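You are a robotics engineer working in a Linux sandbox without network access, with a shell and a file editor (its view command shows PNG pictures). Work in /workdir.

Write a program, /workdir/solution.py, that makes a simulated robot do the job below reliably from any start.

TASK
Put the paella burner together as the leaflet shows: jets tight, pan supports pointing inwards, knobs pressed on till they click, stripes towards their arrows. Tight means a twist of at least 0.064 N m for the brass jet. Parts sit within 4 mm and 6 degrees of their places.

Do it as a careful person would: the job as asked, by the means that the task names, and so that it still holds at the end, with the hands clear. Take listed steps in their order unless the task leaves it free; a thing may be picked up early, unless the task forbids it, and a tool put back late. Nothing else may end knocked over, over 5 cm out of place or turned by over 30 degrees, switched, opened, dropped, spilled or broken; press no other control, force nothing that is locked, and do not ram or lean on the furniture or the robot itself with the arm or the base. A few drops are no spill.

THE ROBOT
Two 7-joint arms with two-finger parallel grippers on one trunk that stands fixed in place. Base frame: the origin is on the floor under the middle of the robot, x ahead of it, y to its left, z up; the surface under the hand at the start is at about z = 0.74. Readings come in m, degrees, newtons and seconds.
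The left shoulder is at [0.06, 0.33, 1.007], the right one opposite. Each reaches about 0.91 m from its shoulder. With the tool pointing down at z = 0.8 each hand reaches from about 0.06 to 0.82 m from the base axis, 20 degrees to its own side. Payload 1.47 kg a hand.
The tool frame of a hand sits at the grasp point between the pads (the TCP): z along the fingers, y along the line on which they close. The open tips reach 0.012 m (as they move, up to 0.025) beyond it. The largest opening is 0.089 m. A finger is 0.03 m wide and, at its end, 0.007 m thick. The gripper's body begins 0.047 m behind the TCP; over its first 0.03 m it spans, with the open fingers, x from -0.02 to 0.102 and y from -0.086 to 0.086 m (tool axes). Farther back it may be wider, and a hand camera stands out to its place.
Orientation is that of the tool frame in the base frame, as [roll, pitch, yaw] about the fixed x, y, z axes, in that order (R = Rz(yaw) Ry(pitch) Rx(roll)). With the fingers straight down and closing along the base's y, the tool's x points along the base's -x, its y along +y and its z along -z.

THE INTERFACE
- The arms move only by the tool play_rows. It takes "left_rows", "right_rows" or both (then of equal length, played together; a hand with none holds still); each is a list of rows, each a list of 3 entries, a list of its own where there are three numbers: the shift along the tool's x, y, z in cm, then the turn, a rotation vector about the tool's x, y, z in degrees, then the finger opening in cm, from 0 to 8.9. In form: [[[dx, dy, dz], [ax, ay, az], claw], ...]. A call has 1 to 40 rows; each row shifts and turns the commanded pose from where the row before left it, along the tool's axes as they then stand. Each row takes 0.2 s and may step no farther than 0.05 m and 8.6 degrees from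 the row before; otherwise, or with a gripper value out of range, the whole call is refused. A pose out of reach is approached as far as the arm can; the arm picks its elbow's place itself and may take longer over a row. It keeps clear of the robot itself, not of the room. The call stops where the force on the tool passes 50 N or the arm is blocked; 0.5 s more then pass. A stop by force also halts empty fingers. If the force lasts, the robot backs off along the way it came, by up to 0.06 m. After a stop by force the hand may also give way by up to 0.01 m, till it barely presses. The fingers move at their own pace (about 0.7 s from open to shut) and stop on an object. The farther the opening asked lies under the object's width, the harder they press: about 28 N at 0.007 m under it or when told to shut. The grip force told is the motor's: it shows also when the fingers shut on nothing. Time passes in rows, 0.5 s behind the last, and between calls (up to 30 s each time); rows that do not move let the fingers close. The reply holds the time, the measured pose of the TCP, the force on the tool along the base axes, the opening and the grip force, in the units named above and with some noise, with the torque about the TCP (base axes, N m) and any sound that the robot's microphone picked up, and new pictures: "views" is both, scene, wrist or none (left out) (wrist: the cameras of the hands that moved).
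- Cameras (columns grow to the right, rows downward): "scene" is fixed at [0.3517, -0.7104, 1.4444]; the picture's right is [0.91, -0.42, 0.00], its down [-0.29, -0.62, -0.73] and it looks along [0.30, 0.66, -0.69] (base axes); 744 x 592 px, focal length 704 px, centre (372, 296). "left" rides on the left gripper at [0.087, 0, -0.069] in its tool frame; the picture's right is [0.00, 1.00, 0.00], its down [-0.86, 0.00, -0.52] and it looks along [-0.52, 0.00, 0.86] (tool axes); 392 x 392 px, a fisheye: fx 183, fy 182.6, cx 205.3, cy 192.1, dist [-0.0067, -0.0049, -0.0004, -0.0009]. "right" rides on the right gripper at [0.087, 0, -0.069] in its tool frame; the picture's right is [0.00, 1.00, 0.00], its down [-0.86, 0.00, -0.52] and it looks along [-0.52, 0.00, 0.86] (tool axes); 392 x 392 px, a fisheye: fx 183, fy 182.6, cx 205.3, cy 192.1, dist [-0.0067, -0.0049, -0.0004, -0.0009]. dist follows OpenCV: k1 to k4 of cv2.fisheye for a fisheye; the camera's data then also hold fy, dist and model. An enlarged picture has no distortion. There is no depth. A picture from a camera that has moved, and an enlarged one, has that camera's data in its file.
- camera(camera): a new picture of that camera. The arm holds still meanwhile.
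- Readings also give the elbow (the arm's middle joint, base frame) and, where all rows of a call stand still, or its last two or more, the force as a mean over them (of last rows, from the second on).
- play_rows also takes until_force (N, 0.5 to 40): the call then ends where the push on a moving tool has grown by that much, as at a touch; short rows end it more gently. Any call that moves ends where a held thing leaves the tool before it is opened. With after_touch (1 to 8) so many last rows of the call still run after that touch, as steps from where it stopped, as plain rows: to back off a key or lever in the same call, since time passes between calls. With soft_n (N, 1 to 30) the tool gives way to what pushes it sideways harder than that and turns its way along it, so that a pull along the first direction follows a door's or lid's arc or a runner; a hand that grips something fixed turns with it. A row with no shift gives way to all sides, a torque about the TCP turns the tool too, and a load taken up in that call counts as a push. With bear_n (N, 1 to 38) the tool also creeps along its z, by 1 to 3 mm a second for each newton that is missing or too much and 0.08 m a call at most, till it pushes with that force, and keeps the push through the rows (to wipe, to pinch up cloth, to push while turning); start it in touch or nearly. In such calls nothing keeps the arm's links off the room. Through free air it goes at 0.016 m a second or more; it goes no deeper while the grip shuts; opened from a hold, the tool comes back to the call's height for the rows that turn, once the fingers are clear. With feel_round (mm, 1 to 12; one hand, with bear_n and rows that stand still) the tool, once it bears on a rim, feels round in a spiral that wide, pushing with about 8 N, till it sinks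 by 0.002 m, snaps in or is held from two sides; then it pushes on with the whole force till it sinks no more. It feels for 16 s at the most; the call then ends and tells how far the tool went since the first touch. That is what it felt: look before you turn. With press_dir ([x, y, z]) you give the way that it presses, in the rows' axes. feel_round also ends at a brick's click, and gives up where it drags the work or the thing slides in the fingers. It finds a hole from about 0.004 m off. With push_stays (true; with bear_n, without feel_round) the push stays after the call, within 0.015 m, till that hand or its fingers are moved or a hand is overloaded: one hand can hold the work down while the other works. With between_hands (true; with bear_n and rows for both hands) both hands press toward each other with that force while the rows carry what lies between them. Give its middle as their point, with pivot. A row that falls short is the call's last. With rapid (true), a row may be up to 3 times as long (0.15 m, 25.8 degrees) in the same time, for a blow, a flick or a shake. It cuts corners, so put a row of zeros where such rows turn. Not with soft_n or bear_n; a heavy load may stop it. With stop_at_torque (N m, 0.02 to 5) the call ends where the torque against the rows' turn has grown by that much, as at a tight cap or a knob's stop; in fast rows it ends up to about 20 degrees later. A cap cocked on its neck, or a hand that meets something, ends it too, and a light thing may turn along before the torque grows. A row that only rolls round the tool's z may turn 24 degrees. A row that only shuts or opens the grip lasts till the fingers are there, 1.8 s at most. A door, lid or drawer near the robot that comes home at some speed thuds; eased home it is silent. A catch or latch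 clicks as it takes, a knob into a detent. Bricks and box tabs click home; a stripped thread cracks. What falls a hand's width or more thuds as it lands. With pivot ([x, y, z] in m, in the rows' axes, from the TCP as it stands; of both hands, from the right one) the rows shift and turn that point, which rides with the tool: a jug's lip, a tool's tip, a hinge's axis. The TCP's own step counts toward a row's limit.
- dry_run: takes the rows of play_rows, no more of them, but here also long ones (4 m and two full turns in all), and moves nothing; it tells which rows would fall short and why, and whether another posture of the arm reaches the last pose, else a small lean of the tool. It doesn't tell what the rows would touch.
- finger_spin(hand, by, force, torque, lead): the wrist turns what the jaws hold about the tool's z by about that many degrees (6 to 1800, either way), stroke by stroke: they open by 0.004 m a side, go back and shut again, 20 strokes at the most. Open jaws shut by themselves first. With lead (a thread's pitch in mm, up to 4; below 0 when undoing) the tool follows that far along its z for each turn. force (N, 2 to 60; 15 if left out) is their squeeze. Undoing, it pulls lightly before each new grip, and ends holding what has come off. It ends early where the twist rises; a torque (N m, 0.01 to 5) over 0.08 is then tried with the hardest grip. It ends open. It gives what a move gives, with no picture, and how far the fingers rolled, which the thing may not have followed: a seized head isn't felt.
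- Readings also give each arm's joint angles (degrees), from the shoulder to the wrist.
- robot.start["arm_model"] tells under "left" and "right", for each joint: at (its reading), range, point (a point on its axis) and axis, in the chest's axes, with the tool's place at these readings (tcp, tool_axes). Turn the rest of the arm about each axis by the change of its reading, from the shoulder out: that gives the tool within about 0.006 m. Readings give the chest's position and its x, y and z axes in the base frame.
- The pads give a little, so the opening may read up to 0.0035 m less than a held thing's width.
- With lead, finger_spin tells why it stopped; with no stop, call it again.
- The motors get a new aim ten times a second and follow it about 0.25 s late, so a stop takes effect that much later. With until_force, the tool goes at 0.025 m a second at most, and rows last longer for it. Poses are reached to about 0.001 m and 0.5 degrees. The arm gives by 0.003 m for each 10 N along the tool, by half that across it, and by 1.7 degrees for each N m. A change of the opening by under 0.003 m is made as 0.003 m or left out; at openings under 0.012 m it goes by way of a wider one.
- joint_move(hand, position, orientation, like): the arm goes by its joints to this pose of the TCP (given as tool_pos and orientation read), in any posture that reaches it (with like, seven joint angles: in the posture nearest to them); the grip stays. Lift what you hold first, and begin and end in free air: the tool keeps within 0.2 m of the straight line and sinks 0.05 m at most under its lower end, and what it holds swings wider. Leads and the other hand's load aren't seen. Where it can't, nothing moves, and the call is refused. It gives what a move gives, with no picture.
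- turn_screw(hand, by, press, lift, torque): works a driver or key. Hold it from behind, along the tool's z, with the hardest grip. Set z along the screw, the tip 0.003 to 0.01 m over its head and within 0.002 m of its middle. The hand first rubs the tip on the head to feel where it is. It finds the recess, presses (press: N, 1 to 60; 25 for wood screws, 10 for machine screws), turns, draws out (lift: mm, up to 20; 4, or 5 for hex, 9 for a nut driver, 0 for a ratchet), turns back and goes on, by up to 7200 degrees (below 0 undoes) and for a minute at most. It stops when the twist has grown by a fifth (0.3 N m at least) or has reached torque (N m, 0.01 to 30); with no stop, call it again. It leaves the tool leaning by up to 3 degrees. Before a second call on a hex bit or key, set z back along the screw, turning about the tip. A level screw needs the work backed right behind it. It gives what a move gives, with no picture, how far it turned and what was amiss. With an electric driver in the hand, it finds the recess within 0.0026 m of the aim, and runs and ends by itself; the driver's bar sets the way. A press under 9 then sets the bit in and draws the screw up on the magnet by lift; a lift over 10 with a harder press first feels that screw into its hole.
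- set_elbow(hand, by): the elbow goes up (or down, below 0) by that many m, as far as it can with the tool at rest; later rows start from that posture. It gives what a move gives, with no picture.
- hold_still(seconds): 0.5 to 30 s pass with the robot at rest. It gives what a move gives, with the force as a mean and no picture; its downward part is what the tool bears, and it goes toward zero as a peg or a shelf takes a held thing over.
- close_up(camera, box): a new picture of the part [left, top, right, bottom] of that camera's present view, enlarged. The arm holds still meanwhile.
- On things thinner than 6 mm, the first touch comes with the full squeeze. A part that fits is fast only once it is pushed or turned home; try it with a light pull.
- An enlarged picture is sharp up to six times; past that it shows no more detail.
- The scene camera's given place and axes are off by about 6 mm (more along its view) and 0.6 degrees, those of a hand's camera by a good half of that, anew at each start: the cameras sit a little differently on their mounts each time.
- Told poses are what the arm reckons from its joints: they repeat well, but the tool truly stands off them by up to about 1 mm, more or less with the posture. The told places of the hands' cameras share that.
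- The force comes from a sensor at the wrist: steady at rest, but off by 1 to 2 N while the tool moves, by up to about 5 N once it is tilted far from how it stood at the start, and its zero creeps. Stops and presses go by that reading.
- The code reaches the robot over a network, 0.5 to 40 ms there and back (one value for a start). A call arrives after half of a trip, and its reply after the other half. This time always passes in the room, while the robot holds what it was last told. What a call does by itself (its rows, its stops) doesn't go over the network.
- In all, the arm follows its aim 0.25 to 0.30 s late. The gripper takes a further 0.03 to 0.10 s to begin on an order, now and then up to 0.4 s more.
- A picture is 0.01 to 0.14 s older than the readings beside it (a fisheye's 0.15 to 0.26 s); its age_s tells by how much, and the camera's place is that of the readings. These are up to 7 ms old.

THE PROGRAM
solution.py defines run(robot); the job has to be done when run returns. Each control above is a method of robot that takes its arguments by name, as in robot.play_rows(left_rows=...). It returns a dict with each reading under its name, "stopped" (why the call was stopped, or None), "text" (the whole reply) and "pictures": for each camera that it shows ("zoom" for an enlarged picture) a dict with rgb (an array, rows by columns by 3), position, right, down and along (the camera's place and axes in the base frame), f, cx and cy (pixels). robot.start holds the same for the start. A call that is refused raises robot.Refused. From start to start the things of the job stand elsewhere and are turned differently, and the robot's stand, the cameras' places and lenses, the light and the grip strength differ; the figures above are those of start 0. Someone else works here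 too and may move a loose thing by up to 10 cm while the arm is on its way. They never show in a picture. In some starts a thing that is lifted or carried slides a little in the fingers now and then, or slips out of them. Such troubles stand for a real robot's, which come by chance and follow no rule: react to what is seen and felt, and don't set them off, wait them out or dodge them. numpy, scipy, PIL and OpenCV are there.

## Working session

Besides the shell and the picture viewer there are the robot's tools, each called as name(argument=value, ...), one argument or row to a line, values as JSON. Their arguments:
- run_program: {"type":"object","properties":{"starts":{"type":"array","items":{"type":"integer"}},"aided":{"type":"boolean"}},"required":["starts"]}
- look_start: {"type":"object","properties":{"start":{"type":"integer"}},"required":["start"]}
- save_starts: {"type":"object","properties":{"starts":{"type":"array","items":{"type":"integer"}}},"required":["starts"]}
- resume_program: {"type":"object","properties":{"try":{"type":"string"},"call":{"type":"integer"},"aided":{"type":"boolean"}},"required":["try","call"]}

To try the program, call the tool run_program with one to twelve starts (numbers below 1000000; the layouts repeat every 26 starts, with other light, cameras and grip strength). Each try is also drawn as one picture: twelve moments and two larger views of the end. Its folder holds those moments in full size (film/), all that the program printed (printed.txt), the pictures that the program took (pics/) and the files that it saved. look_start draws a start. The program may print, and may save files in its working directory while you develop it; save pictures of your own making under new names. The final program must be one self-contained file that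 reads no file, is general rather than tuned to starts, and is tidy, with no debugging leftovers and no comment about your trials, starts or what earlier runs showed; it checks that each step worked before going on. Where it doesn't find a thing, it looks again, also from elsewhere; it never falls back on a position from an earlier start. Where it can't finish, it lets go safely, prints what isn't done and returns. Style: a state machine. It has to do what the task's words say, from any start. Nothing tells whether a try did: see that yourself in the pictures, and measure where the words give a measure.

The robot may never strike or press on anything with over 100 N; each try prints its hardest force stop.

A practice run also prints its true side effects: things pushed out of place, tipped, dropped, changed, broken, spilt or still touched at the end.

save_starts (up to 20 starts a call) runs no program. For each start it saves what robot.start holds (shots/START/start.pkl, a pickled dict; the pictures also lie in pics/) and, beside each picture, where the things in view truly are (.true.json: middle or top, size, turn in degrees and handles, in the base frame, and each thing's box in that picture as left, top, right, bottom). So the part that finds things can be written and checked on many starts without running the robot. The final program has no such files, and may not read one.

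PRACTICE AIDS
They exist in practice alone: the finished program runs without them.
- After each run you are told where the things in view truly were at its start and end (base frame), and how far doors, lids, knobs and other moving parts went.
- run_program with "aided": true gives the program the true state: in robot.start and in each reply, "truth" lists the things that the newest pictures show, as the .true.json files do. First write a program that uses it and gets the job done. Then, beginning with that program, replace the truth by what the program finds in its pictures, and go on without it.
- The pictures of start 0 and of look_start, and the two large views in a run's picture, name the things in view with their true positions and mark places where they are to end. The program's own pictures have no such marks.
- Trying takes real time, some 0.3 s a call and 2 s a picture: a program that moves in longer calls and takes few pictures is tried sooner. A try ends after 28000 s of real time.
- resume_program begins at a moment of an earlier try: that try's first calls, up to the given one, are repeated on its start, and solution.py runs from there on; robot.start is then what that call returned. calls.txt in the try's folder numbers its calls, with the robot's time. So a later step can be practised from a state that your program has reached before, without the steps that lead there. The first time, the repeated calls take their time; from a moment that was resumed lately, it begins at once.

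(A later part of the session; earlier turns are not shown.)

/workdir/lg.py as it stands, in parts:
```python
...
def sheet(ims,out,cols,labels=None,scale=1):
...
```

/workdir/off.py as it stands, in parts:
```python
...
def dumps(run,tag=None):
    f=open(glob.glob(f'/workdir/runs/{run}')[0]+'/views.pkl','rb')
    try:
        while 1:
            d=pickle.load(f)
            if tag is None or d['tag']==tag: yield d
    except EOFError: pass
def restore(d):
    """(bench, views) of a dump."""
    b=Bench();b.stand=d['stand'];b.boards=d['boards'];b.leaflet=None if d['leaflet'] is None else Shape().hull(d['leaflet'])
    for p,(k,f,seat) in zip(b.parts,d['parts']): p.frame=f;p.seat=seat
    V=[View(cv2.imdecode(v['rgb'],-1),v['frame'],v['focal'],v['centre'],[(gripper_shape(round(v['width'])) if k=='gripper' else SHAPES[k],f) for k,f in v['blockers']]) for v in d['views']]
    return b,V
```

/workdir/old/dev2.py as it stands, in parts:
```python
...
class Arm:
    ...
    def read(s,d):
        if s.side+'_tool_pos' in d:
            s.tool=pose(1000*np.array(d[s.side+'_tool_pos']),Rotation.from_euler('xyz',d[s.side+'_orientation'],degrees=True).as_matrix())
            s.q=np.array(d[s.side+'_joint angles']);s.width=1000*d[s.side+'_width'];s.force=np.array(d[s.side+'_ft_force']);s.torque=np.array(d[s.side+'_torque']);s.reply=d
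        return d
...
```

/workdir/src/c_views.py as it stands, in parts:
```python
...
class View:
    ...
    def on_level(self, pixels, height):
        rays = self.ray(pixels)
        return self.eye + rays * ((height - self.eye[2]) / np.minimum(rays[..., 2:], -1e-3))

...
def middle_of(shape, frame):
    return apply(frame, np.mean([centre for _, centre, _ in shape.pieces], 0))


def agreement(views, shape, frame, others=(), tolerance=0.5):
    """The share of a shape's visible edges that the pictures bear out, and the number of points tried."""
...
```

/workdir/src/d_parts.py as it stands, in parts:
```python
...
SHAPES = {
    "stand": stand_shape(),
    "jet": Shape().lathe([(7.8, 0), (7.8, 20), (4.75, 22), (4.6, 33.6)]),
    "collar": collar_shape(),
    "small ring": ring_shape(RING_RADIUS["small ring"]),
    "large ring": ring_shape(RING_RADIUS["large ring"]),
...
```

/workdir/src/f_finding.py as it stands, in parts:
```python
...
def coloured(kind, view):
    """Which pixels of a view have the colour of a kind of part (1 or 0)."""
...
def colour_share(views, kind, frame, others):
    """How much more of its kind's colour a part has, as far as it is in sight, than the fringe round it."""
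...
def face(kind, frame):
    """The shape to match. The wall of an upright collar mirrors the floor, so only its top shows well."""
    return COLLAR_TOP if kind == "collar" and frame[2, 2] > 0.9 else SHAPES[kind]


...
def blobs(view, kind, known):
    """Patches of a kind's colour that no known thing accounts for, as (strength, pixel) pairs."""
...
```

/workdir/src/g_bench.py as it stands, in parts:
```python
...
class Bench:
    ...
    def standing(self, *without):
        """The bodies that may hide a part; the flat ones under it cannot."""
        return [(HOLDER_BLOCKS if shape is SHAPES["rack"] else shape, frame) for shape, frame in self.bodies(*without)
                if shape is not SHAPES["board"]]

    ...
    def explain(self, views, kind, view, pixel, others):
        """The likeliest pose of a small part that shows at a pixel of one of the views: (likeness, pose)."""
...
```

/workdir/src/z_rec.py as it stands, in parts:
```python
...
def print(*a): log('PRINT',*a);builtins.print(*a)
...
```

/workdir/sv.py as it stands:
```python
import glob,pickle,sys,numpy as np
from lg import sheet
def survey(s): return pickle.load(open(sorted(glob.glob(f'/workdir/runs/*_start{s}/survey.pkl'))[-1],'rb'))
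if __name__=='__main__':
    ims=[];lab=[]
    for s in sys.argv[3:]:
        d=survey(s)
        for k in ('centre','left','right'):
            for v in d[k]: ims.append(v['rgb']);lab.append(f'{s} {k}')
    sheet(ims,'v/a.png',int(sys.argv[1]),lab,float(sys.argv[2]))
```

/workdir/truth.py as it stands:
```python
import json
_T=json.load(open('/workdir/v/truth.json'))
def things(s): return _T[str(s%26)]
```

run_program(
  starts=[0,3,5,6,7,9,14,17,21,22],
  aided=true,
)

```text
start 0: the program ran to its end; ended at 716 s after 297 calls; force stops 0; side effects: none; picture: runs/022_start0/film.png
truly, at the start (base frame, m): burner stand middle [0.657, -0.033, 0.768], turned -91.0 degrees; air collar middle [0.52, 0.439, 0.751], turned 171.0 degrees; large burner ring middle [0.672, 0.406, 0.759], turned -178.0 degrees; air collar middle [0.559, 0.34, 0.762], turned -164.0 degrees; small burner ring middle [0.709, 0.212, 0.759], turned -144.0 degrees; pan support middle [0.712, -0.279, 0.788], turned -92.0 degrees; pan support middle [0.642, -0.277, 0.788], turned -92.0 degrees; pan support middle [0.708, -0.399, 0.788], turned -92.0 degrees; pan support middle [0.638, -0.397, 0.788], turned -92.0 degrees; brass jet middle [0.586, -0.365, 0.758], turned -113.0 degrees; gas knob middle [0.468, -0.287, 0.762], turned -95.0 degrees; brass jet middle [0.549, -0.274, 0.758], turned 152.0 degrees; gas knob middle [0.538, -0.386, 0.762], turned -66.0 degrees; ring board middle [0.64, 0.279, 0.745], turned -89.0 degrees; support board middle [0.595, -0.33, 0.76], turned -92.0 degrees
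truly, at the end (base frame, m): burner stand middle [0.657, -0.033, 0.768], turned -91.0 degrees; air collar middle [0.636, -0.032, 0.772], turned 142.0 degrees; large burner ring middle [0.672, 0.406, 0.759], turned -178.0 degrees; air collar middle [0.559, 0.34, 0.762], turned -164.0 degrees; small burner ring middle [0.709, 0.212, 0.759], turned -144.0 degrees; pan support middle [0.712, -0.279, 0.788], turned -92.0 degrees; pan support middle [0.642, -0.277, 0.788], turned -92.0 degrees; pan support middle [0.708, -0.399, 0.788], turned -92.0 degrees; pan support middle [0.638, -0.397, 0.788], turned -92.0 degrees; brass jet middle [0.588, -0.032, 0.777], turned 51.0 degrees; gas knob middle [0.468, -0.287, 0.762], turned -95.0 degrees; brass jet middle [0.635, -0.033, 0.777], turned 56.0 degrees; gas knob middle [0.538, -0.386, 0.762], turned -66.0 degrees; support board middle [0.595, -0.33, 0.76], turned -92.0 degrees; ring board middle [0.64, 0.279, 0.745], turned -89.0 degrees
Not fitted: 1 x collar, 1 x small ring, 1 x large ring, 4 x support, 2 x knob.

start 3: the program ran to its end; ended at 864 s after 385 calls; force stops 0; side effects: none; picture: runs/022_start3/film.png
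truly, at the start (base frame, m): burner stand middle [0.613, 0.122, 0.768], turned -89.0 degrees; air collar middle [0.446, 0.56, 0.762], turned -142.0 degrees; large burner ring middle [0.611, 0.428, 0.759], turned -18.0 degrees; air collar middle [0.427, 0.385, 0.762], turned 34.0 degrees; small burner ring middle [0.658, 0.487, 0.777], turned -61.0 degrees; pan support middle [0.691, -0.123, 0.788], turned -91.0 degrees; pan support middle [0.621, -0.122, 0.788], turned -91.0 degrees; pan support middle [0.688, -0.243, 0.788], turned -91.0 degrees; pan support middle [0.618, -0.242, 0.788], turned -91.0 degrees; brass jet middle [0.439, -0.221, 0.758], turned 28.0 degrees; gas knob middle [0.563, -0.185, 0.762], turned -97.0 degrees; brass jet middle [0.424, -0.177, 0.758], turned -163.0 degrees; gas knob middle [0.525, -0.238, 0.762], turned -174.0 degrees; support board middle [0.575, -0.176, 0.76], turned -91.0 degrees; ring board middle [0.57, 0.441, 0.745], turned -84.0 degrees
truly, at the end (base frame, m): burner stand middle [0.613, 0.122, 0.768], turned -89.0 degrees; air collar middle [0.446, 0.56, 0.762], turned -142.0 degrees; large burner ring middle [0.611, 0.428, 0.759], turned -18.0 degrees; air collar middle [0.591, 0.121, 0.772], turned 8.0 degrees; small burner ring middle [0.658, 0.487, 0.777], turned -61.0 degrees; pan support middle [0.691, -0.123, 0.788], turned -91.0 degrees; pan support middle [0.621, -0.122, 0.788], turned -91.0 degrees; pan support middle [0.688, -0.243, 0.788], turned -91.0 degrees; pan support middle [0.618, -0.242, 0.788], turned -91.0 degrees; brass jet middle [0.544, 0.12, 0.777], turned 81.0 degrees; gas knob middle [0.563, -0.185, 0.762], turned -97.0 degrees; brass jet middle [0.591, 0.121, 0.777], turned 11.0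 degrees; gas knob middle [0.525, -0.238, 0.762], turned -174.0 degrees; ring board middle [0.57, 0.441, 0.745], turned -84.0 degrees; support board middle [0.575, -0.176, 0.76], turned -91.0 degrees
Setback: the fingers did not close on the jet.
Not fitted: 1 x collar, 1 x small ring, 1 x large ring, 4 x support, 2 x knob.

start 5: the program ran to its end; ended at 1243 s after 551 calls; force stops 0; side effects: none; picture: runs/022_start5/film.png
truly, at the start (base frame, m): burner stand middle [0.581, 0.03, 0.768], turned -90.0 degrees; air collar middle [0.409, 0.405, 0.762], turned 144.0 degrees; large burner ring middle [0.613, 0.367, 0.759], turned -87.0 degrees; air collar middle [0.464, 0.438, 0.762], turned -96.0 degrees; small burner ring middle [0.613, 0.367, 0.759], turned -87.0 degrees; pan support middle [0.715, -0.223, 0.788], turned -93.0 degrees; pan support middle [0.645, -0.219, 0.788], turned -93.0 degrees; pan support middle [0.708, -0.342, 0.788], turned -93.0 degrees; pan support middle [0.638, -0.339, 0.788], turned -93.0 degrees; brass jet middle [0.643, -0.279, 0.758], turned 1.0 degrees; gas knob middle [0.527, -0.275, 0.762], turned -118.0 degrees; brass jet middle [0.476, -0.265, 0.758], turned 64.0 degrees; gas knob middle [0.435, -0.317, 0.762], turned 40.0 degrees; support board middle [0.597, -0.271, 0.76], turned -93.0 degrees; ring board middle [0.571, 0.364, 0.745], turned -87.0 degrees
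truly, at the end (base frame, m): burner stand middle [0.581, 0.03, 0.768], turned -90.0 degrees; air collar middle [0.513, 0.029, 0.772], turned 129.0 degrees; large burner ring middle [0.605, 0.031, 0.793], turned -89.0 degrees; air collar middle [0.56, 0.029, 0.772], turned -111.0 degrees; small burner ring middle [0.606, 0.032, 0.793], turned -87.0 degrees; pan support middle [0.54, -0.036, 0.798], turned -135.0 degrees; pan support middle [0.539, 0.095, 0.797], turned 135.0 degrees; pan support middle [0.67, -0.035, 0.797], turned -45.0 degrees; pan support middle [0.669, 0.095, 0.797], turned 45.0 degrees; brass jet middle [0.512, 0.029, 0.777], turned -3.0 degrees; gas knob middle [0.451, 0.061, 0.79], turned -90.0 degrees; brass jet middle [0.559, 0.03, 0.777], turned -55.0 degrees; gas knob middle [0.452, -0.003, 0.79], turned -90.0 degrees; ring board middle [0.571, 0.364, 0.745], turned -87.0 degrees; support board middle [0.596, -0.27, 0.76], turned -93.0 degrees
Setback: the part slipped out of the right hand.
The burner is put together.

start 6: the program ran to its end; ended at 1415 s after 604 calls; force stops 0; side effects: none; picture: runs/022_start6/film.png
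truly, at the start (base frame, m): burner stand middle [0.605, 0.13, 0.768], turned -89.0 degrees; air collar middle [0.52, 0.492, 0.762], turned 86.0 degrees; large burner ring middle [0.692, 0.471, 0.759], turned -98.0 degrees; air collar middle [0.563, 0.496, 0.762], turned -177.0 degrees; small burner ring middle [0.693, 0.471, 0.759], turned -98.0 degrees; pan support middle [0.74, -0.118, 0.788], turned -90.0 degrees; pan support middle [0.67, -0.118, 0.788], turned -90.0 degrees; pan support middle [0.74, -0.238, 0.788], turned -90.0 degrees; pan support middle [0.67, -0.238, 0.788], turned -90.0 degrees; brass jet middle [0.776, -0.17, 0.758], turned -161.0 degrees; gas knob middle [0.505, -0.235, 0.762], turned -94.0 degrees; brass jet middle [0.774, -0.133, 0.758], turned -126.0 degrees; gas knob middle [0.62, -0.136, 0.762], turned -103.0 degrees; ring board middle [0.65, 0.476, 0.745], turned -98.0 degrees
truly, at the end (base frame, m): burner stand middle [0.605, 0.13, 0.768], turned -89.0 degrees; air collar middle [0.535, 0.129, 0.772], turned 53.0 degrees; large burner ring middle [0.628, 0.13, 0.793], turned -89.0 degrees; air collar middle [0.583, 0.13, 0.772], turned 154.0 degrees; small burner ring middle [0.629, 0.132, 0.793], turned -87.0 degrees; pan support middle [0.693, 0.065, 0.797], turned -44.0 degrees; pan support middle [0.563, 0.195, 0.797], turned 136.0 degrees; pan support middle [0.692, 0.196, 0.797], turned 46.0 degrees; pan support middle [0.563, 0.064, 0.797], turned -134.0 degrees; brass jet middle [0.583, 0.129, 0.777], turned 11.0 degrees; gas knob middle [0.475, 0.096, 0.79], turned -89.0 degrees; brass jet middle [0.536, 0.129, 0.777], turned -95.0 degrees; gas knob middle [0.474, 0.16, 0.79], turned -89.0 degrees; ring board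 middle [0.65, 0.476, 0.745], turned -98.0 degrees; support board middle [0.625, -0.173, 0.76], turned -90.0 degrees
Setback: the fingers did not close on the jet.
Setback: the left arm did not get where it was sent: it fell short.
Setback: the left arm did not get where it was sent: it fell short.
The burner is put together.

start 7: the program ran to its end; ended at 1248 s after 550 calls; force stops 0; side effects: none; picture: runs/022_start7/film.png
truly, at the start (base frame, m): burner stand middle [0.7, -0.023, 0.768], turned -90.0 degrees; air collar middle [0.575, 0.238, 0.762], turned -104.0 degrees; large burner ring middle [0.742, 0.303, 0.759], turned -89.0 degrees; air collar middle [0.533, 0.382, 0.762], turned 23.0 degrees; small burner ring middle [0.743, 0.287, 0.759], turned -85.0 degrees; pan support middle [0.79, -0.268, 0.788], turned -90.0 degrees; pan support middle [0.72, -0.268, 0.788], turned -90.0 degrees; pan support middle [0.79, -0.388, 0.788], turned -90.0 degrees; pan support middle [0.72, -0.388, 0.788], turned -90.0 degrees; brass jet middle [0.758, -0.289, 0.758], turned 35.0 degrees; gas knob middle [0.587, -0.25, 0.762], turned -54.0 degrees; brass jet middle [0.629, -0.382, 0.758], turned 66.0 degrees; gas knob middle [0.581, -0.37, 0.762], turned -148.0 degrees; ring board middle [0.701, 0.283, 0.745], turned -85.0 degrees; support board middle [0.675, -0.323, 0.76], turned -90.0 degrees
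truly, at the end (base frame, m): burner stand middle [0.7, -0.023, 0.768], turned -90.0 degrees; air collar middle [0.678, -0.023, 0.772], turned -88.0 degrees; large burner ring middle [0.723, -0.022, 0.793], turned -90.0 degrees; air collar middle [0.632, -0.023, 0.772], turned 8.0 degrees; small burner ring middle [0.724, -0.025, 0.793], turned -93.0 degrees; pan support middle [0.658, -0.088, 0.797], turned -135.0 degrees; pan support middle [0.788, 0.042, 0.797], turned 45.0 degrees; pan support middle [0.788, -0.088, 0.797], turned -45.0 degrees; pan support middle [0.658, 0.042, 0.797], turned 135.0 degrees; brass jet middle [0.631, -0.023, 0.777], turned 9.0 degrees; gas knob middle [0.57, 0.009, 0.79], turned -90.0 degrees; brass jet middle [0.678, -0.023, 0.777], turned 29.0 degrees; gas knob middle [0.57, -0.055, 0.79], turned -90.0 degrees; support board middle [0.675, -0.322, 0.76], turned -90.0 degrees; ring board middle [0.701, 0.283, 0.745], turned -85.0 degrees
The burner is put together.

start 9: the program ran to its end; ended at 1521 s after 679 calls; force stops 0; side effects: none; picture: runs/022_start9/film.png
truly, at the start (base frame, m): burner stand middle [0.71, 0.122, 0.768], turned -87.0 degrees; air collar middle [0.55, 0.549, 0.762], turned 136.0 degrees; large burner ring middle [0.697, 0.571, 0.765], turned 63.0 degrees; air collar middle [0.505, 0.437, 0.751], turned -78.0 degrees; small burner ring middle [0.752, 0.463, 0.759], turned -98.0 degrees; pan support middle [0.79, -0.118, 0.788], turned -90.0 degrees; pan support middle [0.72, -0.118, 0.788], turned -90.0 degrees; pan support middle [0.79, -0.238, 0.788], turned -90.0 degrees; pan support middle [0.72, -0.238, 0.788], turned -90.0 degrees; brass jet middle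 [0.625, -0.208, 0.758], turned -56.0 degrees; gas knob middle [0.676, -0.223, 0.762], turned -126.0 degrees; brass jet middle [0.757, -0.226, 0.758], turned -48.0 degrees; gas knob middle [0.756, -0.123, 0.762], turned 173.0 degrees
truly, at the end (base frame, m): burner stand middle [0.71, 0.122, 0.768], turned -87.0 degrees; air collar middle [0.642, 0.119, 0.772], turned 101.0 degrees; large burner ring middle [0.733, 0.122, 0.793], turned -87.0 degrees; air collar middle [0.689, 0.12, 0.772], turned 55.0 degrees; small burner ring middle [0.734, 0.122, 0.793], turned -87.0 degrees; pan support middle [0.671, 0.055, 0.797], turned -132.0 degrees; pan support middle [0.665, 0.184, 0.797], turned 138.0 degrees; pan support middle [0.801, 0.061, 0.797], turned -42.0 degrees; pan support middle [0.795, 0.191, 0.797], turned 48.0 degrees; brass jet middle [0.688, 0.12, 0.777], turned -36.0 degrees; gas knob middle [0.579, 0.147, 0.79], turned -87.0 degrees; brass jet middle [0.641, 0.118, 0.777], turned -51.0 degrees; gas knob middle [0.582, 0.083, 0.79], turned -87.0 degrees; ring board middle [0.686, 0.458, 0.745], turned -83.0 degrees
The burner is put together.

start 14: the program ran to its end; ended at 1648 s after 729 calls; force stops 0; side effects: pb outer is still touched; picture: runs/022_start14/film.png
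truly, at the start (base frame, m): burner stand middle [0.657, 0.128, 0.768], turned -92.0 degrees; air collar middle [0.595, 0.414, 0.762], turned -155.0 degrees; large burner ring middle [0.785, 0.577, 0.756], turned 152.0 degrees; air collar middle [0.57, 0.56, 0.762], turned -73.0 degrees; small burner ring middle [0.765, 0.396, 0.759], turned 153.0 degrees; pan support middle [0.807, -0.153, 0.788], turned -88.0 degrees; pan support middle [0.738, -0.156, 0.788], turned -88.0 degrees; pan support middle [0.812, -0.273, 0.788], turned -88.0 degrees; pan support middle [0.742, -0.276, 0.788], turned -88.0 degrees; brass jet middle [0.684, -0.213, 0.758], turned 98.0 degrees; gas knob middle [0.577, -0.156, 0.762], turned -53.0 degrees; brass jet middle [0.63, -0.206, 0.758], turned -121.0 degrees; gas knob middle [0.569, -0.229, 0.762], turned -58.0 degrees; ring board middle [0.672, 0.446, 0.745], turned -95.0 degrees
truly, at the end (base frame, m): burner stand middle [0.657, 0.128, 0.768], turned -92.0 degrees; air collar middle [0.589, 0.13, 0.772], turned 173.0 degrees; large burner ring middle [0.39, 0.46, 0.926], turned -153.0 degrees; air collar middle [0.635, 0.129, 0.772], turned -129.0 degrees; small burner ring middle [0.682, 0.128, 0.793], turned -90.0 degrees; pan support middle [0.807, -0.153, 0.788], turned -88.0 degrees; pan support middle [0.738, -0.156, 0.788], turned -88.0 degrees; pan support middle [0.812, -0.273, 0.788], turned -88.0 degrees; pan support middle [0.742, -0.276, 0.788], turned -88.0 degrees; brass jet middle [0.588, 0.131, 0.777], turned 40.0 degrees; gas knob middle [0.577, -0.156, 0.762], turned -53.0 degrees; brass jet middle [0.635, 0.129, 0.777], turned -5.0 degrees; gas knob middle [0.569, -0.229, 0.762], turned -58.0 degrees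; ring board middle [0.672, 0.446, 0.745], turned -95.0 degrees; support board middle [0.694, -0.212, 0.76], turned -88.0 degrees
Setback: the fingers did not close on the large ring.
Setback: the fingers did not close on the large ring.
Setback: the fingers did not close on the large ring.
Setback: the fingers did not close on the large ring.
Setback: the fingers did not close on the large ring.
Setback: the fingers did not close on the large ring.
Setback: the fingers did not close on the large ring.
Setback: the fingers did not close on the large ring.
Setback: the fingers did not close on the large ring.
Setback: the fingers did not close on the large ring.
Setback: the fingers did not close on the large ring.
Setback: the fingers did not close on the large ring.
Setback: the fingers did not close on the large ring.
Setback: the fingers did not close on the large ring.
Setback: the fingers did not close on the large ring.
Setback: the fingers did not close on the large ring.
Setback: the fingers did not close on the large ring.
Setback: the fingers did not close on the large ring.
Setback: the fingers did not close on the large ring.
Setback: the fingers did not close on the large ring.
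Setback: the fingers did not close on the large ring.
Setback: the fingers did not close on the large ring.
Setback: the fingers did not close on the large ring.
Setback: the fingers did not close on the large ring.
Setback: the fingers did not close on the large ring.
Setback: the fingers did not close on the large ring.
Not fitted: 1 x large ring, 4 x support, 2 x knob.

start 17: the program ran to its end; ended at 1038 s after 451 calls; force stops 0; side effects: none; picture: runs/022_start17/film.png
truly, at the start (base frame, m): burner stand middle [0.693, 0.084, 0.768], turned -87.0 degrees; air collar middle [0.505, 0.408, 0.751], turned -93.0 degrees; large burner ring middle [0.732, 0.432, 0.759], turned -83.0 degrees; air collar middle [0.604, 0.379, 0.762], turned -120.0 degrees; small burner ring middle [0.732, 0.432, 0.759], turned -83.0 degrees; pan support middle [0.798, -0.231, 0.788], turned -100.0 degrees; pan support middle [0.729, -0.218, 0.788], turned -100.0 degrees; pan support middle [0.777, -0.349, 0.788], turned -100.0 degrees; pan support middle [0.708, -0.336, 0.788], turned -100.0 degrees; brass jet middle [0.637, -0.281, 0.758], turned 48.0 degrees; gas knob middle [0.536, -0.171, 0.762], turned -170.0 degrees; brass jet middle [0.825, -0.27, 0.758], turned -178.0 degrees; gas knob middle [0.548, -0.253, 0.762], turned -87.0 degrees
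truly, at the end (base frame, m): burner stand middle [0.693, 0.084, 0.768], turned -87.0 degrees; air collar middle [0.671, 0.083, 0.772], turned 130.0 degrees; large burner ring middle [0.732, 0.432, 0.759], turned -83.0 degrees; air collar middle [0.604, 0.379, 0.762], turned -120.0 degrees; small burner ring middle [0.732, 0.432, 0.759], turned -83.0 degrees; pan support middle [0.611, 0.181, 0.797], turned -42.0 degrees; pan support middle [0.73, -0.218, 0.787], turned -100.0 degrees; pan support middle [0.777, -0.348, 0.787], turned -100.0 degrees; pan support middle [0.708, -0.336, 0.787], turned -100.0 degrees; brass jet middle [0.671, 0.083, 0.777], turned -52.0 degrees; gas knob middle [0.536, -0.171, 0.762], turned -170.0 degrees; brass jet middle [0.624, 0.081, 0.777], turned -59.0 degrees; gas knob middle [0.548, -0.253, 0.762], turned -87.0 degrees; ring board middle [0.69, 0.427, 0.745], turned -83.0 degrees; support board middle [0.676, -0.264, 0.76], turned -100.0 degrees
Setback: the part slipped out of the left hand.
Not fitted: 1 x collar, 1 x small ring, 1 x large ring, 4 x support, 2 x knob.

start 21: the program ran to its end; ended at 327 s after 175 calls; force stops 0; side effects: none; picture: runs/022_start21/film.png
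truly, at the start (base frame, m): burner stand middle [0.645, 0.073, 0.768], turned -92.0 degrees; air collar middle [0.516, 0.51, 0.751], turned 96.0 degrees; large burner ring middle [0.735, 0.378, 0.759], turned -178.0 degrees; air collar middle [0.543, 0.372, 0.762], turned -39.0 degrees; small burner ring middle [0.74, 0.396, 0.759], turned -94.0 degrees; pan support middle [0.771, -0.175, 0.788], turned -77.0 degrees; pan support middle [0.703, -0.191, 0.788], turned -77.0 degrees; pan support middle [0.798, -0.292, 0.788], turned -77.0 degrees; pan support middle [0.729, -0.308, 0.788], turned -77.0 degrees; brass jet middle [0.745, -0.179, 0.758], turned -163.0 degrees; gas knob middle [0.535, -0.271, 0.762], turned -15.0 degrees; brass jet middle [0.826, -0.252, 0.758], turned -127.0 degrees; gas knob middle [0.618, -0.275, 0.762], turned -136.0 degrees; support board middle [0.671, -0.254, 0.76], turned -77.0 degrees
truly, at the end (base frame, m): burner stand middle [0.645, 0.073, 0.768], turned -92.0 degrees; air collar middle [0.516, 0.51, 0.751], turned 96.0 degrees; large burner ring middle [0.735, 0.378, 0.759], turned -178.0 degrees; air collar middle [0.543, 0.372, 0.762], turned -39.0 degrees; small burner ring middle [0.74, 0.396, 0.759], turned -94.0 degrees; pan support middle [0.771, -0.175, 0.788], turned -77.0 degrees; pan support middle [0.703, -0.191, 0.788], turned -77.0 degrees; pan support middle [0.798, -0.292, 0.788], turned -77.0 degrees; pan support middle [0.729, -0.308, 0.788], turned -77.0 degrees; brass jet middle [0.745, -0.179, 0.758], turned -163.0 degrees; gas knob middle [0.535, -0.271, 0.762], turned -15.0 degrees; brass jet middle [0.826, -0.252, 0.758], turned -127.0 degrees; gas knob middle [0.618, -0.275, 0.762], turned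 -136.0 degrees; ring board middle [0.698, 0.399, 0.745], turned -94.0 degrees; support board middle [0.671, -0.254, 0.76], turned -77.0 degrees
Not fitted: 2 x jet, 2 x collar, 1 x small ring, 1 x large ring, 4 x support, 2 x knob.

start 22: the program ran to its end; ended at 1133 s after 506 calls; force stops 0; side effects: none; picture: runs/022_start22/film.png
truly, at the start (base frame, m): burner stand middle [0.637, -0.025, 0.768], turned -93.0 degrees; air collar middle [0.46, 0.324, 0.762], turned 135.0 degrees; large burner ring middle [0.631, 0.31, 0.759], turned 44.0 degrees; air collar middle [0.456, 0.421, 0.762], turned -115.0 degrees; small burner ring middle [0.65, 0.291, 0.759], turned -91.0 degrees; pan support middle [0.74, -0.268, 0.788], turned -90.0 degrees; pan support middle [0.67, -0.268, 0.788], turned -90.0 degrees; pan support middle [0.74, -0.388, 0.788], turned -90.0 degrees; pan support middle [0.67, -0.388, 0.788], turned -90.0 degrees; brass jet middle [0.635, -0.28, 0.758], turned 99.0 degrees; gas knob middle [0.588, -0.329, 0.762], turned -144.0 degrees; brass jet middle [0.713, -0.381, 0.758], turned 10.0 degrees; gas knob middle [0.484, -0.365, 0.762], turned 35.0 degrees; support board middle [0.625, -0.323, 0.76], turned -90.0 degrees; ring board middle [0.608, 0.292, 0.745], turned -91.0 degrees
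truly, at the end (base frame, m): burner stand middle [0.637, -0.025, 0.768], turned -93.0 degrees; air collar middle [0.568, -0.02, 0.772], turned 146.0 degrees; large burner ring middle [0.66, -0.026, 0.793], turned -93.0 degrees; air collar middle [0.614, -0.024, 0.772], turned 107.0 degrees; small burner ring middle [0.66, -0.027, 0.793], turned -94.0 degrees; pan support middle [0.599, 0.043, 0.797], turned 132.0 degrees; pan support middle [0.721, -0.095, 0.797], turned -48.0 degrees; pan support middle [0.728, 0.035, 0.797], turned 42.0 degrees; pan support middle [0.655, -0.308, 0.759], turned -68.0 degrees; brass jet middle [0.615, -0.023, 0.777], turned -54.0 degrees; gas knob middle [0.588, -0.329, 0.762], turned -144.0 degrees; brass jet middle [0.568, -0.02, 0.777], turned -43.0 degrees; gas knob middle [0.484, -0.365, 0.762], turned 35.0 degrees; ring board middle [0.608, 0.292, 0.745], turned -91.0 degrees; support board middle [0.625, -0.323, 0.76], turned -90.0 degrees
Setback: the part slipped out of the right hand.
Setback: the hand met something on its way down to the support.
Setback: the right arm cannot get a close look.
Setback: the right arm cannot get a close look.
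Setback: the right arm cannot get a close look.
Setback: the right arm cannot get a close look.
Setback: the right arm cannot get a close look.
Setback: the right arm cannot get a close look.
Setback: the right arm cannot get a close look.
Setback: the right arm cannot get a close look.
Setback: the right arm cannot get a close look.
Setback: the right arm cannot get a close look.
Setback: the right arm cannot get a close look.
Setback: the right arm cannot get a close look.
Setback: the right arm cannot get a close look.
Setback: the right arm cannot get a close look.
Setback: the right arm cannot get a close look.
Setback: the right arm cannot get a close look.
Setback: the right arm cannot get a close look.
Setback: the right arm cannot get a close look.
Setback: the right arm cannot get a close look.
Setback: the right arm cannot get a close look.
Setback: the right arm cannot get a close look.
Setback: the right arm cannot get a close look.
Setback: the right arm cannot get a close look.
Setback: the right arm cannot get a close look.
Not fitted: 1 x support, 2 x knob.
```

```bash
cd /workdir; cat ctx.sh; for s in 0 3 5 6 7 9 14 17 21 22; do tail -1 runs/022_start$s/log.txt; done; for s in 0 3 17; do echo "--- $s"; grep -v '^  #' runs/022_start$s/log.txt | tail -22 | cut -c1-220; done
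```

```text
#!/bin/bash
# ctx.sh RUN [before] [after] [max] [pattern]
grep -B${2:-4} -A${3:-2} -m${4:-3} -E "${5:-PRINT Setback|Traceback}" runs/$1/log.txt | sed -E 's/ \| stopped: / STOP /; s/stopped in row/row/; s/\((left|right) hand\)//; s/play/p/' | cut -c1-${W:-190}
END 716s sim, 828s real, cpu 137, calls 297
END 864s sim, 944s real, cpu 134, calls 385
END 1243s sim, 1277s real, cpu 101, calls 551
END 1415s sim, 1539s real, cpu 127, calls 604
END 1248s sim, 1282s real, cpu 111, calls 550
END 1521s sim, 1584s real, cpu 163, calls 679
END 1648s sim, 1391s real, cpu 114, calls 729
END 1038s sim, 1115s real, cpu 177, calls 451
END 327s sim, 461s real, cpu 118, calls 175
END 1133s sim, 1186s real, cpu 136, calls 506
--- 0
 #254 640s l play17  [408. 353.6 868.] q [4 -15 -8 150 -3 44 -99] w87.6 f [0.4 0.1 0.2] 
 #257 643s l play6  [410.8 351.9 867.9] q [7 -14 -11 149 -4 45 -118] w87.6 f [0.4 0. 0.] 
 STUDY collar None moved False like False
= search
 #260 650s l play19  [285.5 342.6 1005.2] q [-20 -67 10 159 13 76 -17] w87.6 f [0.2 -0.4 -0.3] 
 #266 653s l play6  [374.7 353.9 1005.] q [-22 -44 13 150 13 62 -16] w87.6 f [-0.1 0.2 -0.2] 
 PARTS co[404 334 752] sm[708 214 759] la[669 404 759] su[642 -285 802] su[638 -404 802] su[712 -288 802] su[708 -406 802] kn[468 -288 761] kn[539 -387 761]
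 #272 670s l play17  [407.7 343.6 867.6] q [-2 -15 0 150 0 45 -101] w87.6 f [0.2 0. -0.1] 
 #275 673s l play6  [411.4 340.6 867.5] q [0 -14 -2 149 -1 45 -120] w87.6 f [0.5 0.1 0.2] 
 STUDY collar None moved False like False
= search
 #278 680s l play19  [366.8 311.7 1005.2] q [-20 -47 19 150 16 64 -11] w87.6 f [0.2 0.2 -0.1] 
 #284 683s l play6  [293. 363.3 1005.3] q [-22 -64 8 158 11 74 -20] w87.6 f [0.7 -0.2 0.5] 
 PARTS co[494 155 752] sm[708 214 759] la[669 404 759] su[642 -285 802] su[638 -404 802] su[712 -288 802] su[708 -406 802] kn[468 -288 761] kn[539 -387 761]
 #290 700s l play6  [389.9 399.7 1007.4] q [-26 -28 12 136 6 71 -18] w87.6 f [0. 0. 0.3] 
 #291 704s r play18  [490.6 152.8 879.9] q [32 42 25 75 -18 67 70] w24.4 f [-0.2 -0.6 -0.2] 
 #294 709s r play16  [495.9 152.9 880.] q [22 48 41 72 -31 71 -24] w24.4 f [-0.6 -0.5 -0.3] 
 STUDY collar None moved False like False
= finish
 #297 716s r play18  [390.1 -400. 1006.1] q [-34 -29 18 136 9 72 -20] w24.4 f [-0.3 -0.7 -0.3] 
PRINT Not fitted: 1 x collar, 1 x small ring, 1 x large ring, 4 x support, 2 x knob.
END 716s sim, 828s real, cpu 137, calls 297
--- 3
 #344 795s r join0  [389.9 -399.1 1006.6] q [-12 -27 0 136 0 71 -12] w87.9 f [-0.2 0.4 -0.1] 
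 #345 798s l play13  [237.1 47.4 999.] q [8 -49 44 142 26 70 36] w87.9 f [0.5 0.2 0.8] 
 #351 801s l play6  [326.9 59.7 998.6] q [-2 -36 44 138 19 61 30] w87.9 f [0.4 0.4 0.7] 
 PARTS co[354 75 752] sm[656 486 775] la[610 425 758] su[620 -131 802] su[618 -250 802] su[690 -133 802] su[688 -252 802] kn[562 -187 761] kn[525 -239 760]
 #357 813s l play12  [388.2 400.7 1007.8] q [-17 -28 4 136 2 71 -14] w87.9 f [0.4 0.1 0.7] 
 #358 817s r play16  [351.3 75.9 866.9] q [16 16 40 118 -14 50 50] w87.9 f [-0.5 0.2 -0.2] 
 #361 822s r play16  [355. 71.8 869.] q [0 22 57 118 -23 52 -44] w87.9 f [-0.5 0.3 -0.2] 
 STUDY collar None moved False like False
= search
 #364 828s r play17  [390.6 -399. 1005.7] q [-44 -31 27 136 14 73 -25] w87.9 f [-0.7 0.3 0.] 
 #365 830s r join0  [390.9 -399.1 1006.9] q [-11 -27 0 136 0 71 -12] w87.9 f [-0.2 0.5 -0.5] 
 #366 833s l play13  [320.1 50.1 998.6] q [-2 -36 46 137 20 62 32] w87.9 f [0.4 0.2 1.] 
 #372 836s l play6  [246. 101.8 998.4] q [10 -56 37 149 24 72 29] w87.9 f [0.7 0.5 0.8] 
 PARTS co[354 -140 752] sm[656 486 775] la[610 425 758] su[620 -131 802] su[618 -250 802] su[690 -133 802] su[688 -252 802] kn[562 -187 761] kn[525 -239 760]
 #378 849s l play11  [345. -139.2 867.6] q [-73 -34 124 105 33 59 39] w87.9 f [0.4 0.6 0.9] 
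 #381 854s l play16  [357.3 -132.4 867.3] q [-89 -26 142 106 19 55 -54] w87.9 f [0.4 0.2 0.8] 
 STUDY collar None moved False like False
= finish
 #384 860s l play17  [389.9 401.3 1007.] q [-130 44 133 134 -31 81 17] w87.9 f [0.7 0.4 0.7] 
 #385 864s l join0  [389.5 399.8 1006.4] q [-12 -28 0 136 0 71 -12] w87.9 f [0.5 0.5 0.5] 
PRINT Not fitted: 1 x collar, 1 x small ring, 1 x large ring, 4 x support, 2 x knob.
END 864s sim, 944s real, cpu 134, calls 385
--- 17
 PARTS co[521 -277 752] sm[730 431 758] la[728 431 759] su[728 -227 802] su[706 -344 802] su[618 176 812] su[776 -357 802] kn[536 -172 761] kn[548 -255 761]
 #409 974s r play10  [516.8 -276.2 870.5] q [-24 6 31 127 -5 47 44] w87.8 f [-0.5 0. 0.4] 
 #412 979s r play16  [519.8 -283.1 870.1] q [-29 7 35 127 -5 47 -57] w87.8 f [-0.1 0.1 0.] 
 STUDY collar None moved False like False
= search
 #415 985s r play13  [404.5 -284.7 1007.4] q [-32 -42 32 144 25 63 -14] w87.8 f [-0.2 0.2 0.] 
 #421 988s r play6  [494.5 -271.1 1008.2] q [-39 -23 43 130 17 56 -6] w87.8 f [-0.3 -0.1 0.2] 
 PARTS co[454 -461 752] sm[730 431 758] la[728 431 759] su[728 -227 802] su[706 -344 802] su[618 176 812] su[776 -357 802] kn[536 -172 761] kn[548 -255 761]
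 #427 1001s r play10  [450.7 -467.1 869.4] q [-46 -3 26 137 2 46 -62] w87.8 f [0. 0.3 0.1] 
 #430 1006s r play18  [451.5 -456.3 869.2] q [-45 -3 27 138 2 45 59] w87.8 f [0. -0.3 0.] 
 STUDY collar None moved False like False
= search
 #433 1012s r play14  [418.4 -487.7 1007.5] q [-38 -26 11 137 12 57 -34] w87.8 f [0.1 0. -0.2] 
 #439 1016s r play6  [345.3 -436.1 1007.7] q [-37 -45 10 150 15 65 -34] w87.8 f [-0.1 -0.1 -0.1] 
 PARTS co[455 -394 752] sm[730 431 758] la[728 431 759] su[728 -227 802] su[706 -344 802] su[618 176 812] su[776 -357 802] kn[536 -172 761] kn[548 -255 761]
 #445 1027s r play11  [453.1 -397.5 870.] q [-27 -6 17 140 2 45 -62] w87.8 f [0.1 -0.2 0.] 
 #448 1033s r play18  [451.3 -387.2 870.3] q [-31 -6 23 141 3 45 59] w87.8 f [-0.3 0.2 -0.2] 
 STUDY collar None moved False like False
= finish
 #451 1038s r play12  [390. -400.1 1006.1] q [-25 -28 10 136 5 71 -17] w87.8 f [-0.3 0.3 -0.3] 
PRINT Not fitted: 1 x collar, 1 x small ring, 1 x large ring, 4 x support, 2 x knob.
END 1038s sim, 1115s real, cpu 177, calls 451
```

```bash
cd /workdir && cat off.py lg.py; for s in 0 3 17; do grep -v '^  #' runs/022_start$s/log.txt | grep -v '^ *#' | grep -E 'PARTS|STUDY collar' | head -8 | cut -c1-250; done
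```

```text
import glob,time,sys,json
for f in sorted(glob.glob('/workdir/src/[a-y]_*.py')): exec(compile(open(f).read(),f,'exec'))
from sv import survey
from lg import sheet
from truth import things as true_things
np.set_printoptions(precision=1,suppress=True,linewidth=170)
def mk(v,w=89): return View(v['rgb'],v['frame'].copy(),v['focal'],v['centre'],[(gripper_shape(w),v['tool'])])
def overlay(v,items,k=1,others=()):
    o=cv2.resize(v.rgb.astype(np.uint8),None,fx=k,fy=k,interpolation=cv2.INTER_CUBIC)
    for shape,frame in items:
        p,n=v.outline(shape,frame,others,pixels_apart=3)
        for u in v.project(apply(frame,p)):
            x,y=np.round((u+.5)*k-.5).astype(int);o[y:y+min(k,2),x:x+min(k,2)]=(0,255,0)
    return o
def true_stand(s):
    t=[t for t in true_things(s) if t['name']=='burner stand'][0]
    return pose([t['centre'][0]*1000,t['centre'][1]*1000,740])@spin(EZ,t['yaw']+90)@shift(x=23)
import pickle
def overviews(s):
    """All five overviews, re-referenced to the true frame via the offline calibration."""
    d=survey(s);cal=pickle.load(open(f'/workdir/v/cal{s}.pkl','rb'));out=[];S=true_stand(s)
    for key,side in (('centre','left'),('left','left'),('right','right')):
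        F,m=cal[side]
        for w in d[key]:
            v=mk({**w,'rgb':w['rgb'][25:-25,25:-25],'centre':w['centre']-25});old=np.eye(4) if key=='centre' else d['mount'+side]
            cam=pose(v.frame[:3,3],w['tool'][:3,:3]@(spin(EY,-31.1)@spin(EZ,90))[:3,:3])
            v.frame=cam@inverse(old)@m@inverse(cam)@v.frame
            bias=d['Sleft'][:3,3]-d['Sright'][:3,3] if key=='right' else 0
            v.frame[:3,3]+=apply(S,[-23,0,0])-apply(F,[-23,0,0])-bias
            out.append(v)
    return out
KIND={'brass jet':'jet','air collar':'collar','gas knob':'knob','pan support':'support','small burner ring':'small ring','large burner ring':'large ring','ring board':'board','support board':'rack','burner stand':'stand'}
def true_middle(p):
    return apply(p.frame,{'jet':[0,0,17],'collar':[0,0,12],'knob':[0,0,12],'support':[-24,0,38]}.get(p.kind,[0,0,9]))

def calls(run):
    f=open(glob.glob(f'/workdir/runs/{run}')[0]+'/calls.pkl','rb');L=[]
    try:
        while 1:L.append(pickle.load(f))
    except EOFError: pass
    return L
def _unpack(d):
    if isinstance(d,dict) and d.get('pictures'): d={**d,'pictures':{k:{**p,'rgb':cv2.imdecode(p['rgb'],-1)} for k,p in d['pictures'].items()}}
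    return d
class Replay:
    class Refused(Exception): pass
    def __init__(s,run): s.L=calls(run);s.start=_unpack(s.L[0][2]);s.n=0
    def __getattr__(s,name):
        def call(**k):
            s.n+=1;nm,_,d=s.L[s.n];assert nm==name,(s.n,nm,name)
            if isinstance(d,str): raise s.Refused(d)
            return _unpack(d)
        return call
def dumps(run,tag=None):
    f=open(glob.glob(f'/workdir/runs/{run}')[0]+'/views.pkl','rb')
    try:
        while 1:
            d=pickle.load(f)
            if tag is None or d['tag']==tag: yield d
    except EOFError: pass
def restore(d):
    """(bench, views) of a dump."""
    b=Bench();b.stand=d['stand'];b.boards=d['boards'];b.leaflet=None if d['leaflet'] is None else Shape().hull(d['leaflet'])
    for p,(k,f,seat) in zip(b.parts,d['parts']): p.frame=f;p.seat=seat
    V=[View(cv2.imdecode(v['rgb'],-1),v['frame'],v['focal'],v['centre'],[(gripper_shape(round(v['width'])) if k=='gripper' else SHAPES[k],f) for k,f in v['blockers']]) for v in d['views']]
    return b,V
import pickle,sys,numpy as np,cv2
def load(run): 
    import glob
    return pickle.load(open(glob.glob(f'runs/{int(run):03d}_*/log.pkl')[0],'rb'))
def sheet(ims,out,cols,labels=None,scale=1):
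    ims=[cv2.resize(i,None,fx=scale,fy=scale,interpolation=cv2.INTER_CUBIC if scale>1 else cv2.INTER_AREA) if scale!=1 else i for i in ims]
    h=max(i.shape[0] for i in ims);w=max(i.shape[1] for i in ims);rows=(len(ims)+cols-1)//cols
    W=np.zeros((h*rows,w*cols,3),np.uint8)
    for k,i in enumerate(ims):
        i=i.copy()
        if i.ndim==2: i=np.dstack([i]*3)
        if labels is not None: cv2.putText(i,str(labels[k]),(3,14),0,0.5,(255,0,255),1)
        W[(k//cols)*h:(k//cols)*h+i.shape[0],(k%cols)*w:(k%cols)*w+i.shape[1]]=i
    cv2.imwrite(out,W[:,:,::-1])
if __name__=='__main__':
    L=load(sys.argv[1]);idx=[int(a) for a in sys.argv[4:]] or range(len(L))
    sheet([L[i]['pic']['rgb'] for i in idx],'v/a.png',int(sys.argv[2]),[f"{i} {L[i]['tag']}" for i in idx],float(sys.argv[3]))
 PARTS je[585 -368 758] je[547 -274 758] co[783 400 762] co[520 438 752] sm[708 214 759] la[669 404 759] su[642 -285 802] su[638 -404 802] su[712 -288 802] su[708 -406 802] kn[468 -288 761] kn[539 -387 761]
 STUDY collar [519.7 438.7 752.] t90 h81 TRUTH d[0.3 0.3 -1.] t90 y171.0 moved [0.1 0.5 0.] like 0.9
 STUDY collar None moved False like False
 PARTS co[608 402 762] sm[708 214 759] la[669 404 759] su[642 -285 802] su[638 -404 802] su[712 -288 802] su[708 -406 802] kn[468 -288 761] kn[539 -387 761]
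 STUDY collar None moved False like False
 PARTS co[496 401 762] sm[708 214 759] la[669 404 759] su[642 -285 802] su[638 -404 802] su[712 -288 802] su[708 -406 802] kn[468 -288 761] kn[539 -387 761]
 STUDY collar None moved False like False
 PARTS co[404 345 752] sm[708 214 759] la[669 404 759] su[642 -285 802] su[638 -404 802] su[712 -288 802] su[708 -406 802] kn[468 -288 761] kn[539 -387 761]
 PARTS je[422 -180 758] je[441 -221 758] co[711 -65 762] co[427 385 763] sm[656 486 775] la[610 425 758] su[620 -131 802] su[618 -250 802] su[690 -133 802] su[688 -252 802] kn[562 -187 761] kn[525 -239 760]
 PARTS je[487 -178 758] co[711 -65 762] co[427 385 763] sm[656 486 775] la[610 425 758] su[620 -131 802] su[618 -250 802] su[690 -133 802] su[688 -252 802] kn[562 -187 761] kn[525 -239 760]
 STUDY collar [426.3 384.7 763.1] t3 h-0 TRUTH d[0.7 0.3 -1.1] t0 y34.0 moved [-0.3 -0.4 -0.] like 1.0
 STUDY collar None moved False like False
 PARTS co? sm[656 486 775] la[610 425 758] su[620 -131 802] su[618 -250 802] su[690 -133 802] su[688 -252 802] kn[562 -187 761] kn[525 -239 760]
 PARTS co[357 -7 752] sm[656 486 775] la[610 425 758] su[620 -131 802] su[618 -250 802] su[690 -133 802] su[688 -252 802] kn[562 -187 761] kn[525 -239 760]
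 STUDY collar None moved False like False
 PARTS co[354 53 752] sm[656 486 775] la[610 425 758] su[620 -131 802] su[618 -250 802] su[690 -133 802] su[688 -252 802] kn[562 -187 761] kn[525 -239 760]
 PARTS je[822 -271 758] je[638 -280 758] co[555 -128 762] co[506 408 752] sm[730 431 758] la[728 431 759] su[728 -227 802] su[706 -344 802] su[797 -240 802] su[776 -357 802] kn[536 -172 761] kn[548 -255 761]
 PARTS je[691 -155 758] co[833 -168 762] co[506 408 752] sm[730 431 758] la[728 431 759] su[728 -227 802] su[706 -344 802] su[618 176 812] su[776 -357 802] kn[536 -172 761] kn[548 -255 761]
 STUDY collar [505.1 408.2 752.] t90 h177 TRUTH d[-0.1 -0.2 -1.] t90 y-93.0 moved [-0.5 -0. -0.] like 0.99
 STUDY collar [658.4 312.3 762.] t90 h-23 TRUTH d[-0.4 -0.3 -1.] t90 y-113.0 moved [0. -0.2 0.2] like 0.95
 STUDY collar None moved False like False
 PARTS co[842 -170 752] sm[730 431 758] la[728 431 759] su[728 -227 802] su[706 -344 802] su[618 176 812] su[776 -357 802] kn[536 -172 761] kn[548 -255 761]
 STUDY collar [842.1 -169.2 747.3] t88 h-10 TRUTH d[-171.1 252.2 24.7] t0 y130.0 moved [-0.2 0.9 -4.7] like 0.42
 PARTS co[405 -258 752] sm[730 431 758] la[728 431 759] su[728 -227 802] su[706 -344 802] su[618 176 812] su[776 -357 802] kn[536 -172 761] kn[548 -255 761]
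```

```bash
cd /workdir && cat > /tmp/a1.py <<'E'
exec(open('/workdir/off.py').read())
ims=[]
for s in (0,3,17):
    d=next(dumps(f'022_start{s}','parts'));b,V=restore(d)
    for v in V[2:]:
        ims.append(v.rgb.astype(np.uint8))
        ims.append((coloured('collar',v)*255).astype(np.uint8))
sheet(ims,'v/a.png',4,scale=0.6)
E
python /tmp/a1.py
```

```text
(no output)
```

View /workdir/v/a.png

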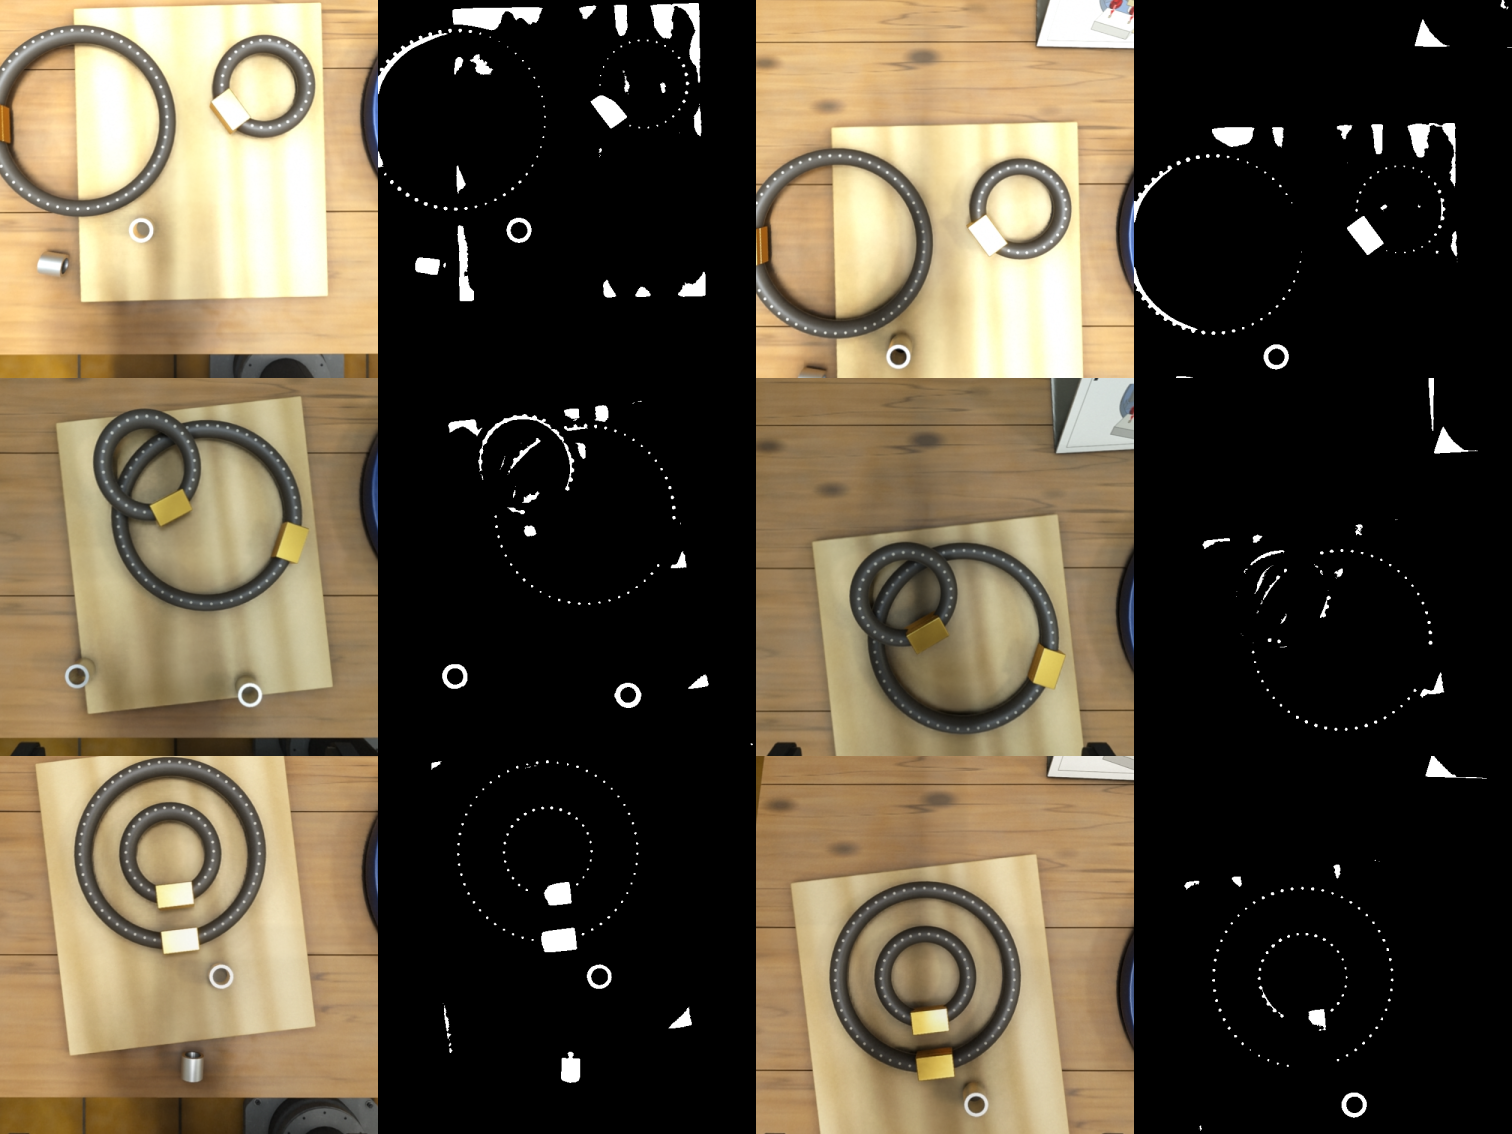

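```bash
cd /workdir && cat > /tmp/a2.py <<'E'
exec(open('/workdir/off.py').read())
for s,T in ((0,(559,340)),(3,(446,560)),(17,(604,379))):
    d=next(dumps(f'022_start{s}','parts'));b,V=restore(d)
    for p in b.parts:
        if p.kind in('collar','jet'): p.frame=None
    others=b.standing()
    P=[(*bl,v) for v in V for bl in blobs(v,'collar',others)]
    P=sorted(P,key=lambda p:-p[0]);print(s,len(P))
    for st,px,v in P[:30]:
        pl=v.on_level(px,762)
        if b.near(pl):
            near=np.linalg.norm(pl[:2]-T)<25
            sc,f=b.explain(V,'collar',v,px,others)
            if near or sc>0.15: print('  ','*'*near,V.index(v),round(st,2),pl,'sc',round(sc,2),middle_of(SHAPES['collar'],f),round(f[2,2],1),'agr',np.round(agreement(V,face('collar',f),f,others,.9),2).tolist(),'col',round(colour_share(V,'collar',f,others),2))
E
python /tmp/a2.py 2>&1 | sed 's/np.True_/1/'
```

```text
0 44
Traceback (most recent call last):
  File "/tmp/a2.py", line 14, in <module>
    if near or sc>0.15: print('  ','*'*near,V.index(v),round(st,2),pl,'sc',round(sc,2),middle_of(SHAPES['collar'],f),round(f[2,2],1),'agr',np.round(agreement(V,face('collar',f),f,others,.9),2).tolist(),'col',round(colour_share(V,'collar',f,others),2))
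                                   ~~~^~~~~
TypeError: can't multiply sequence by non-int of type 'numpy.bool'
```

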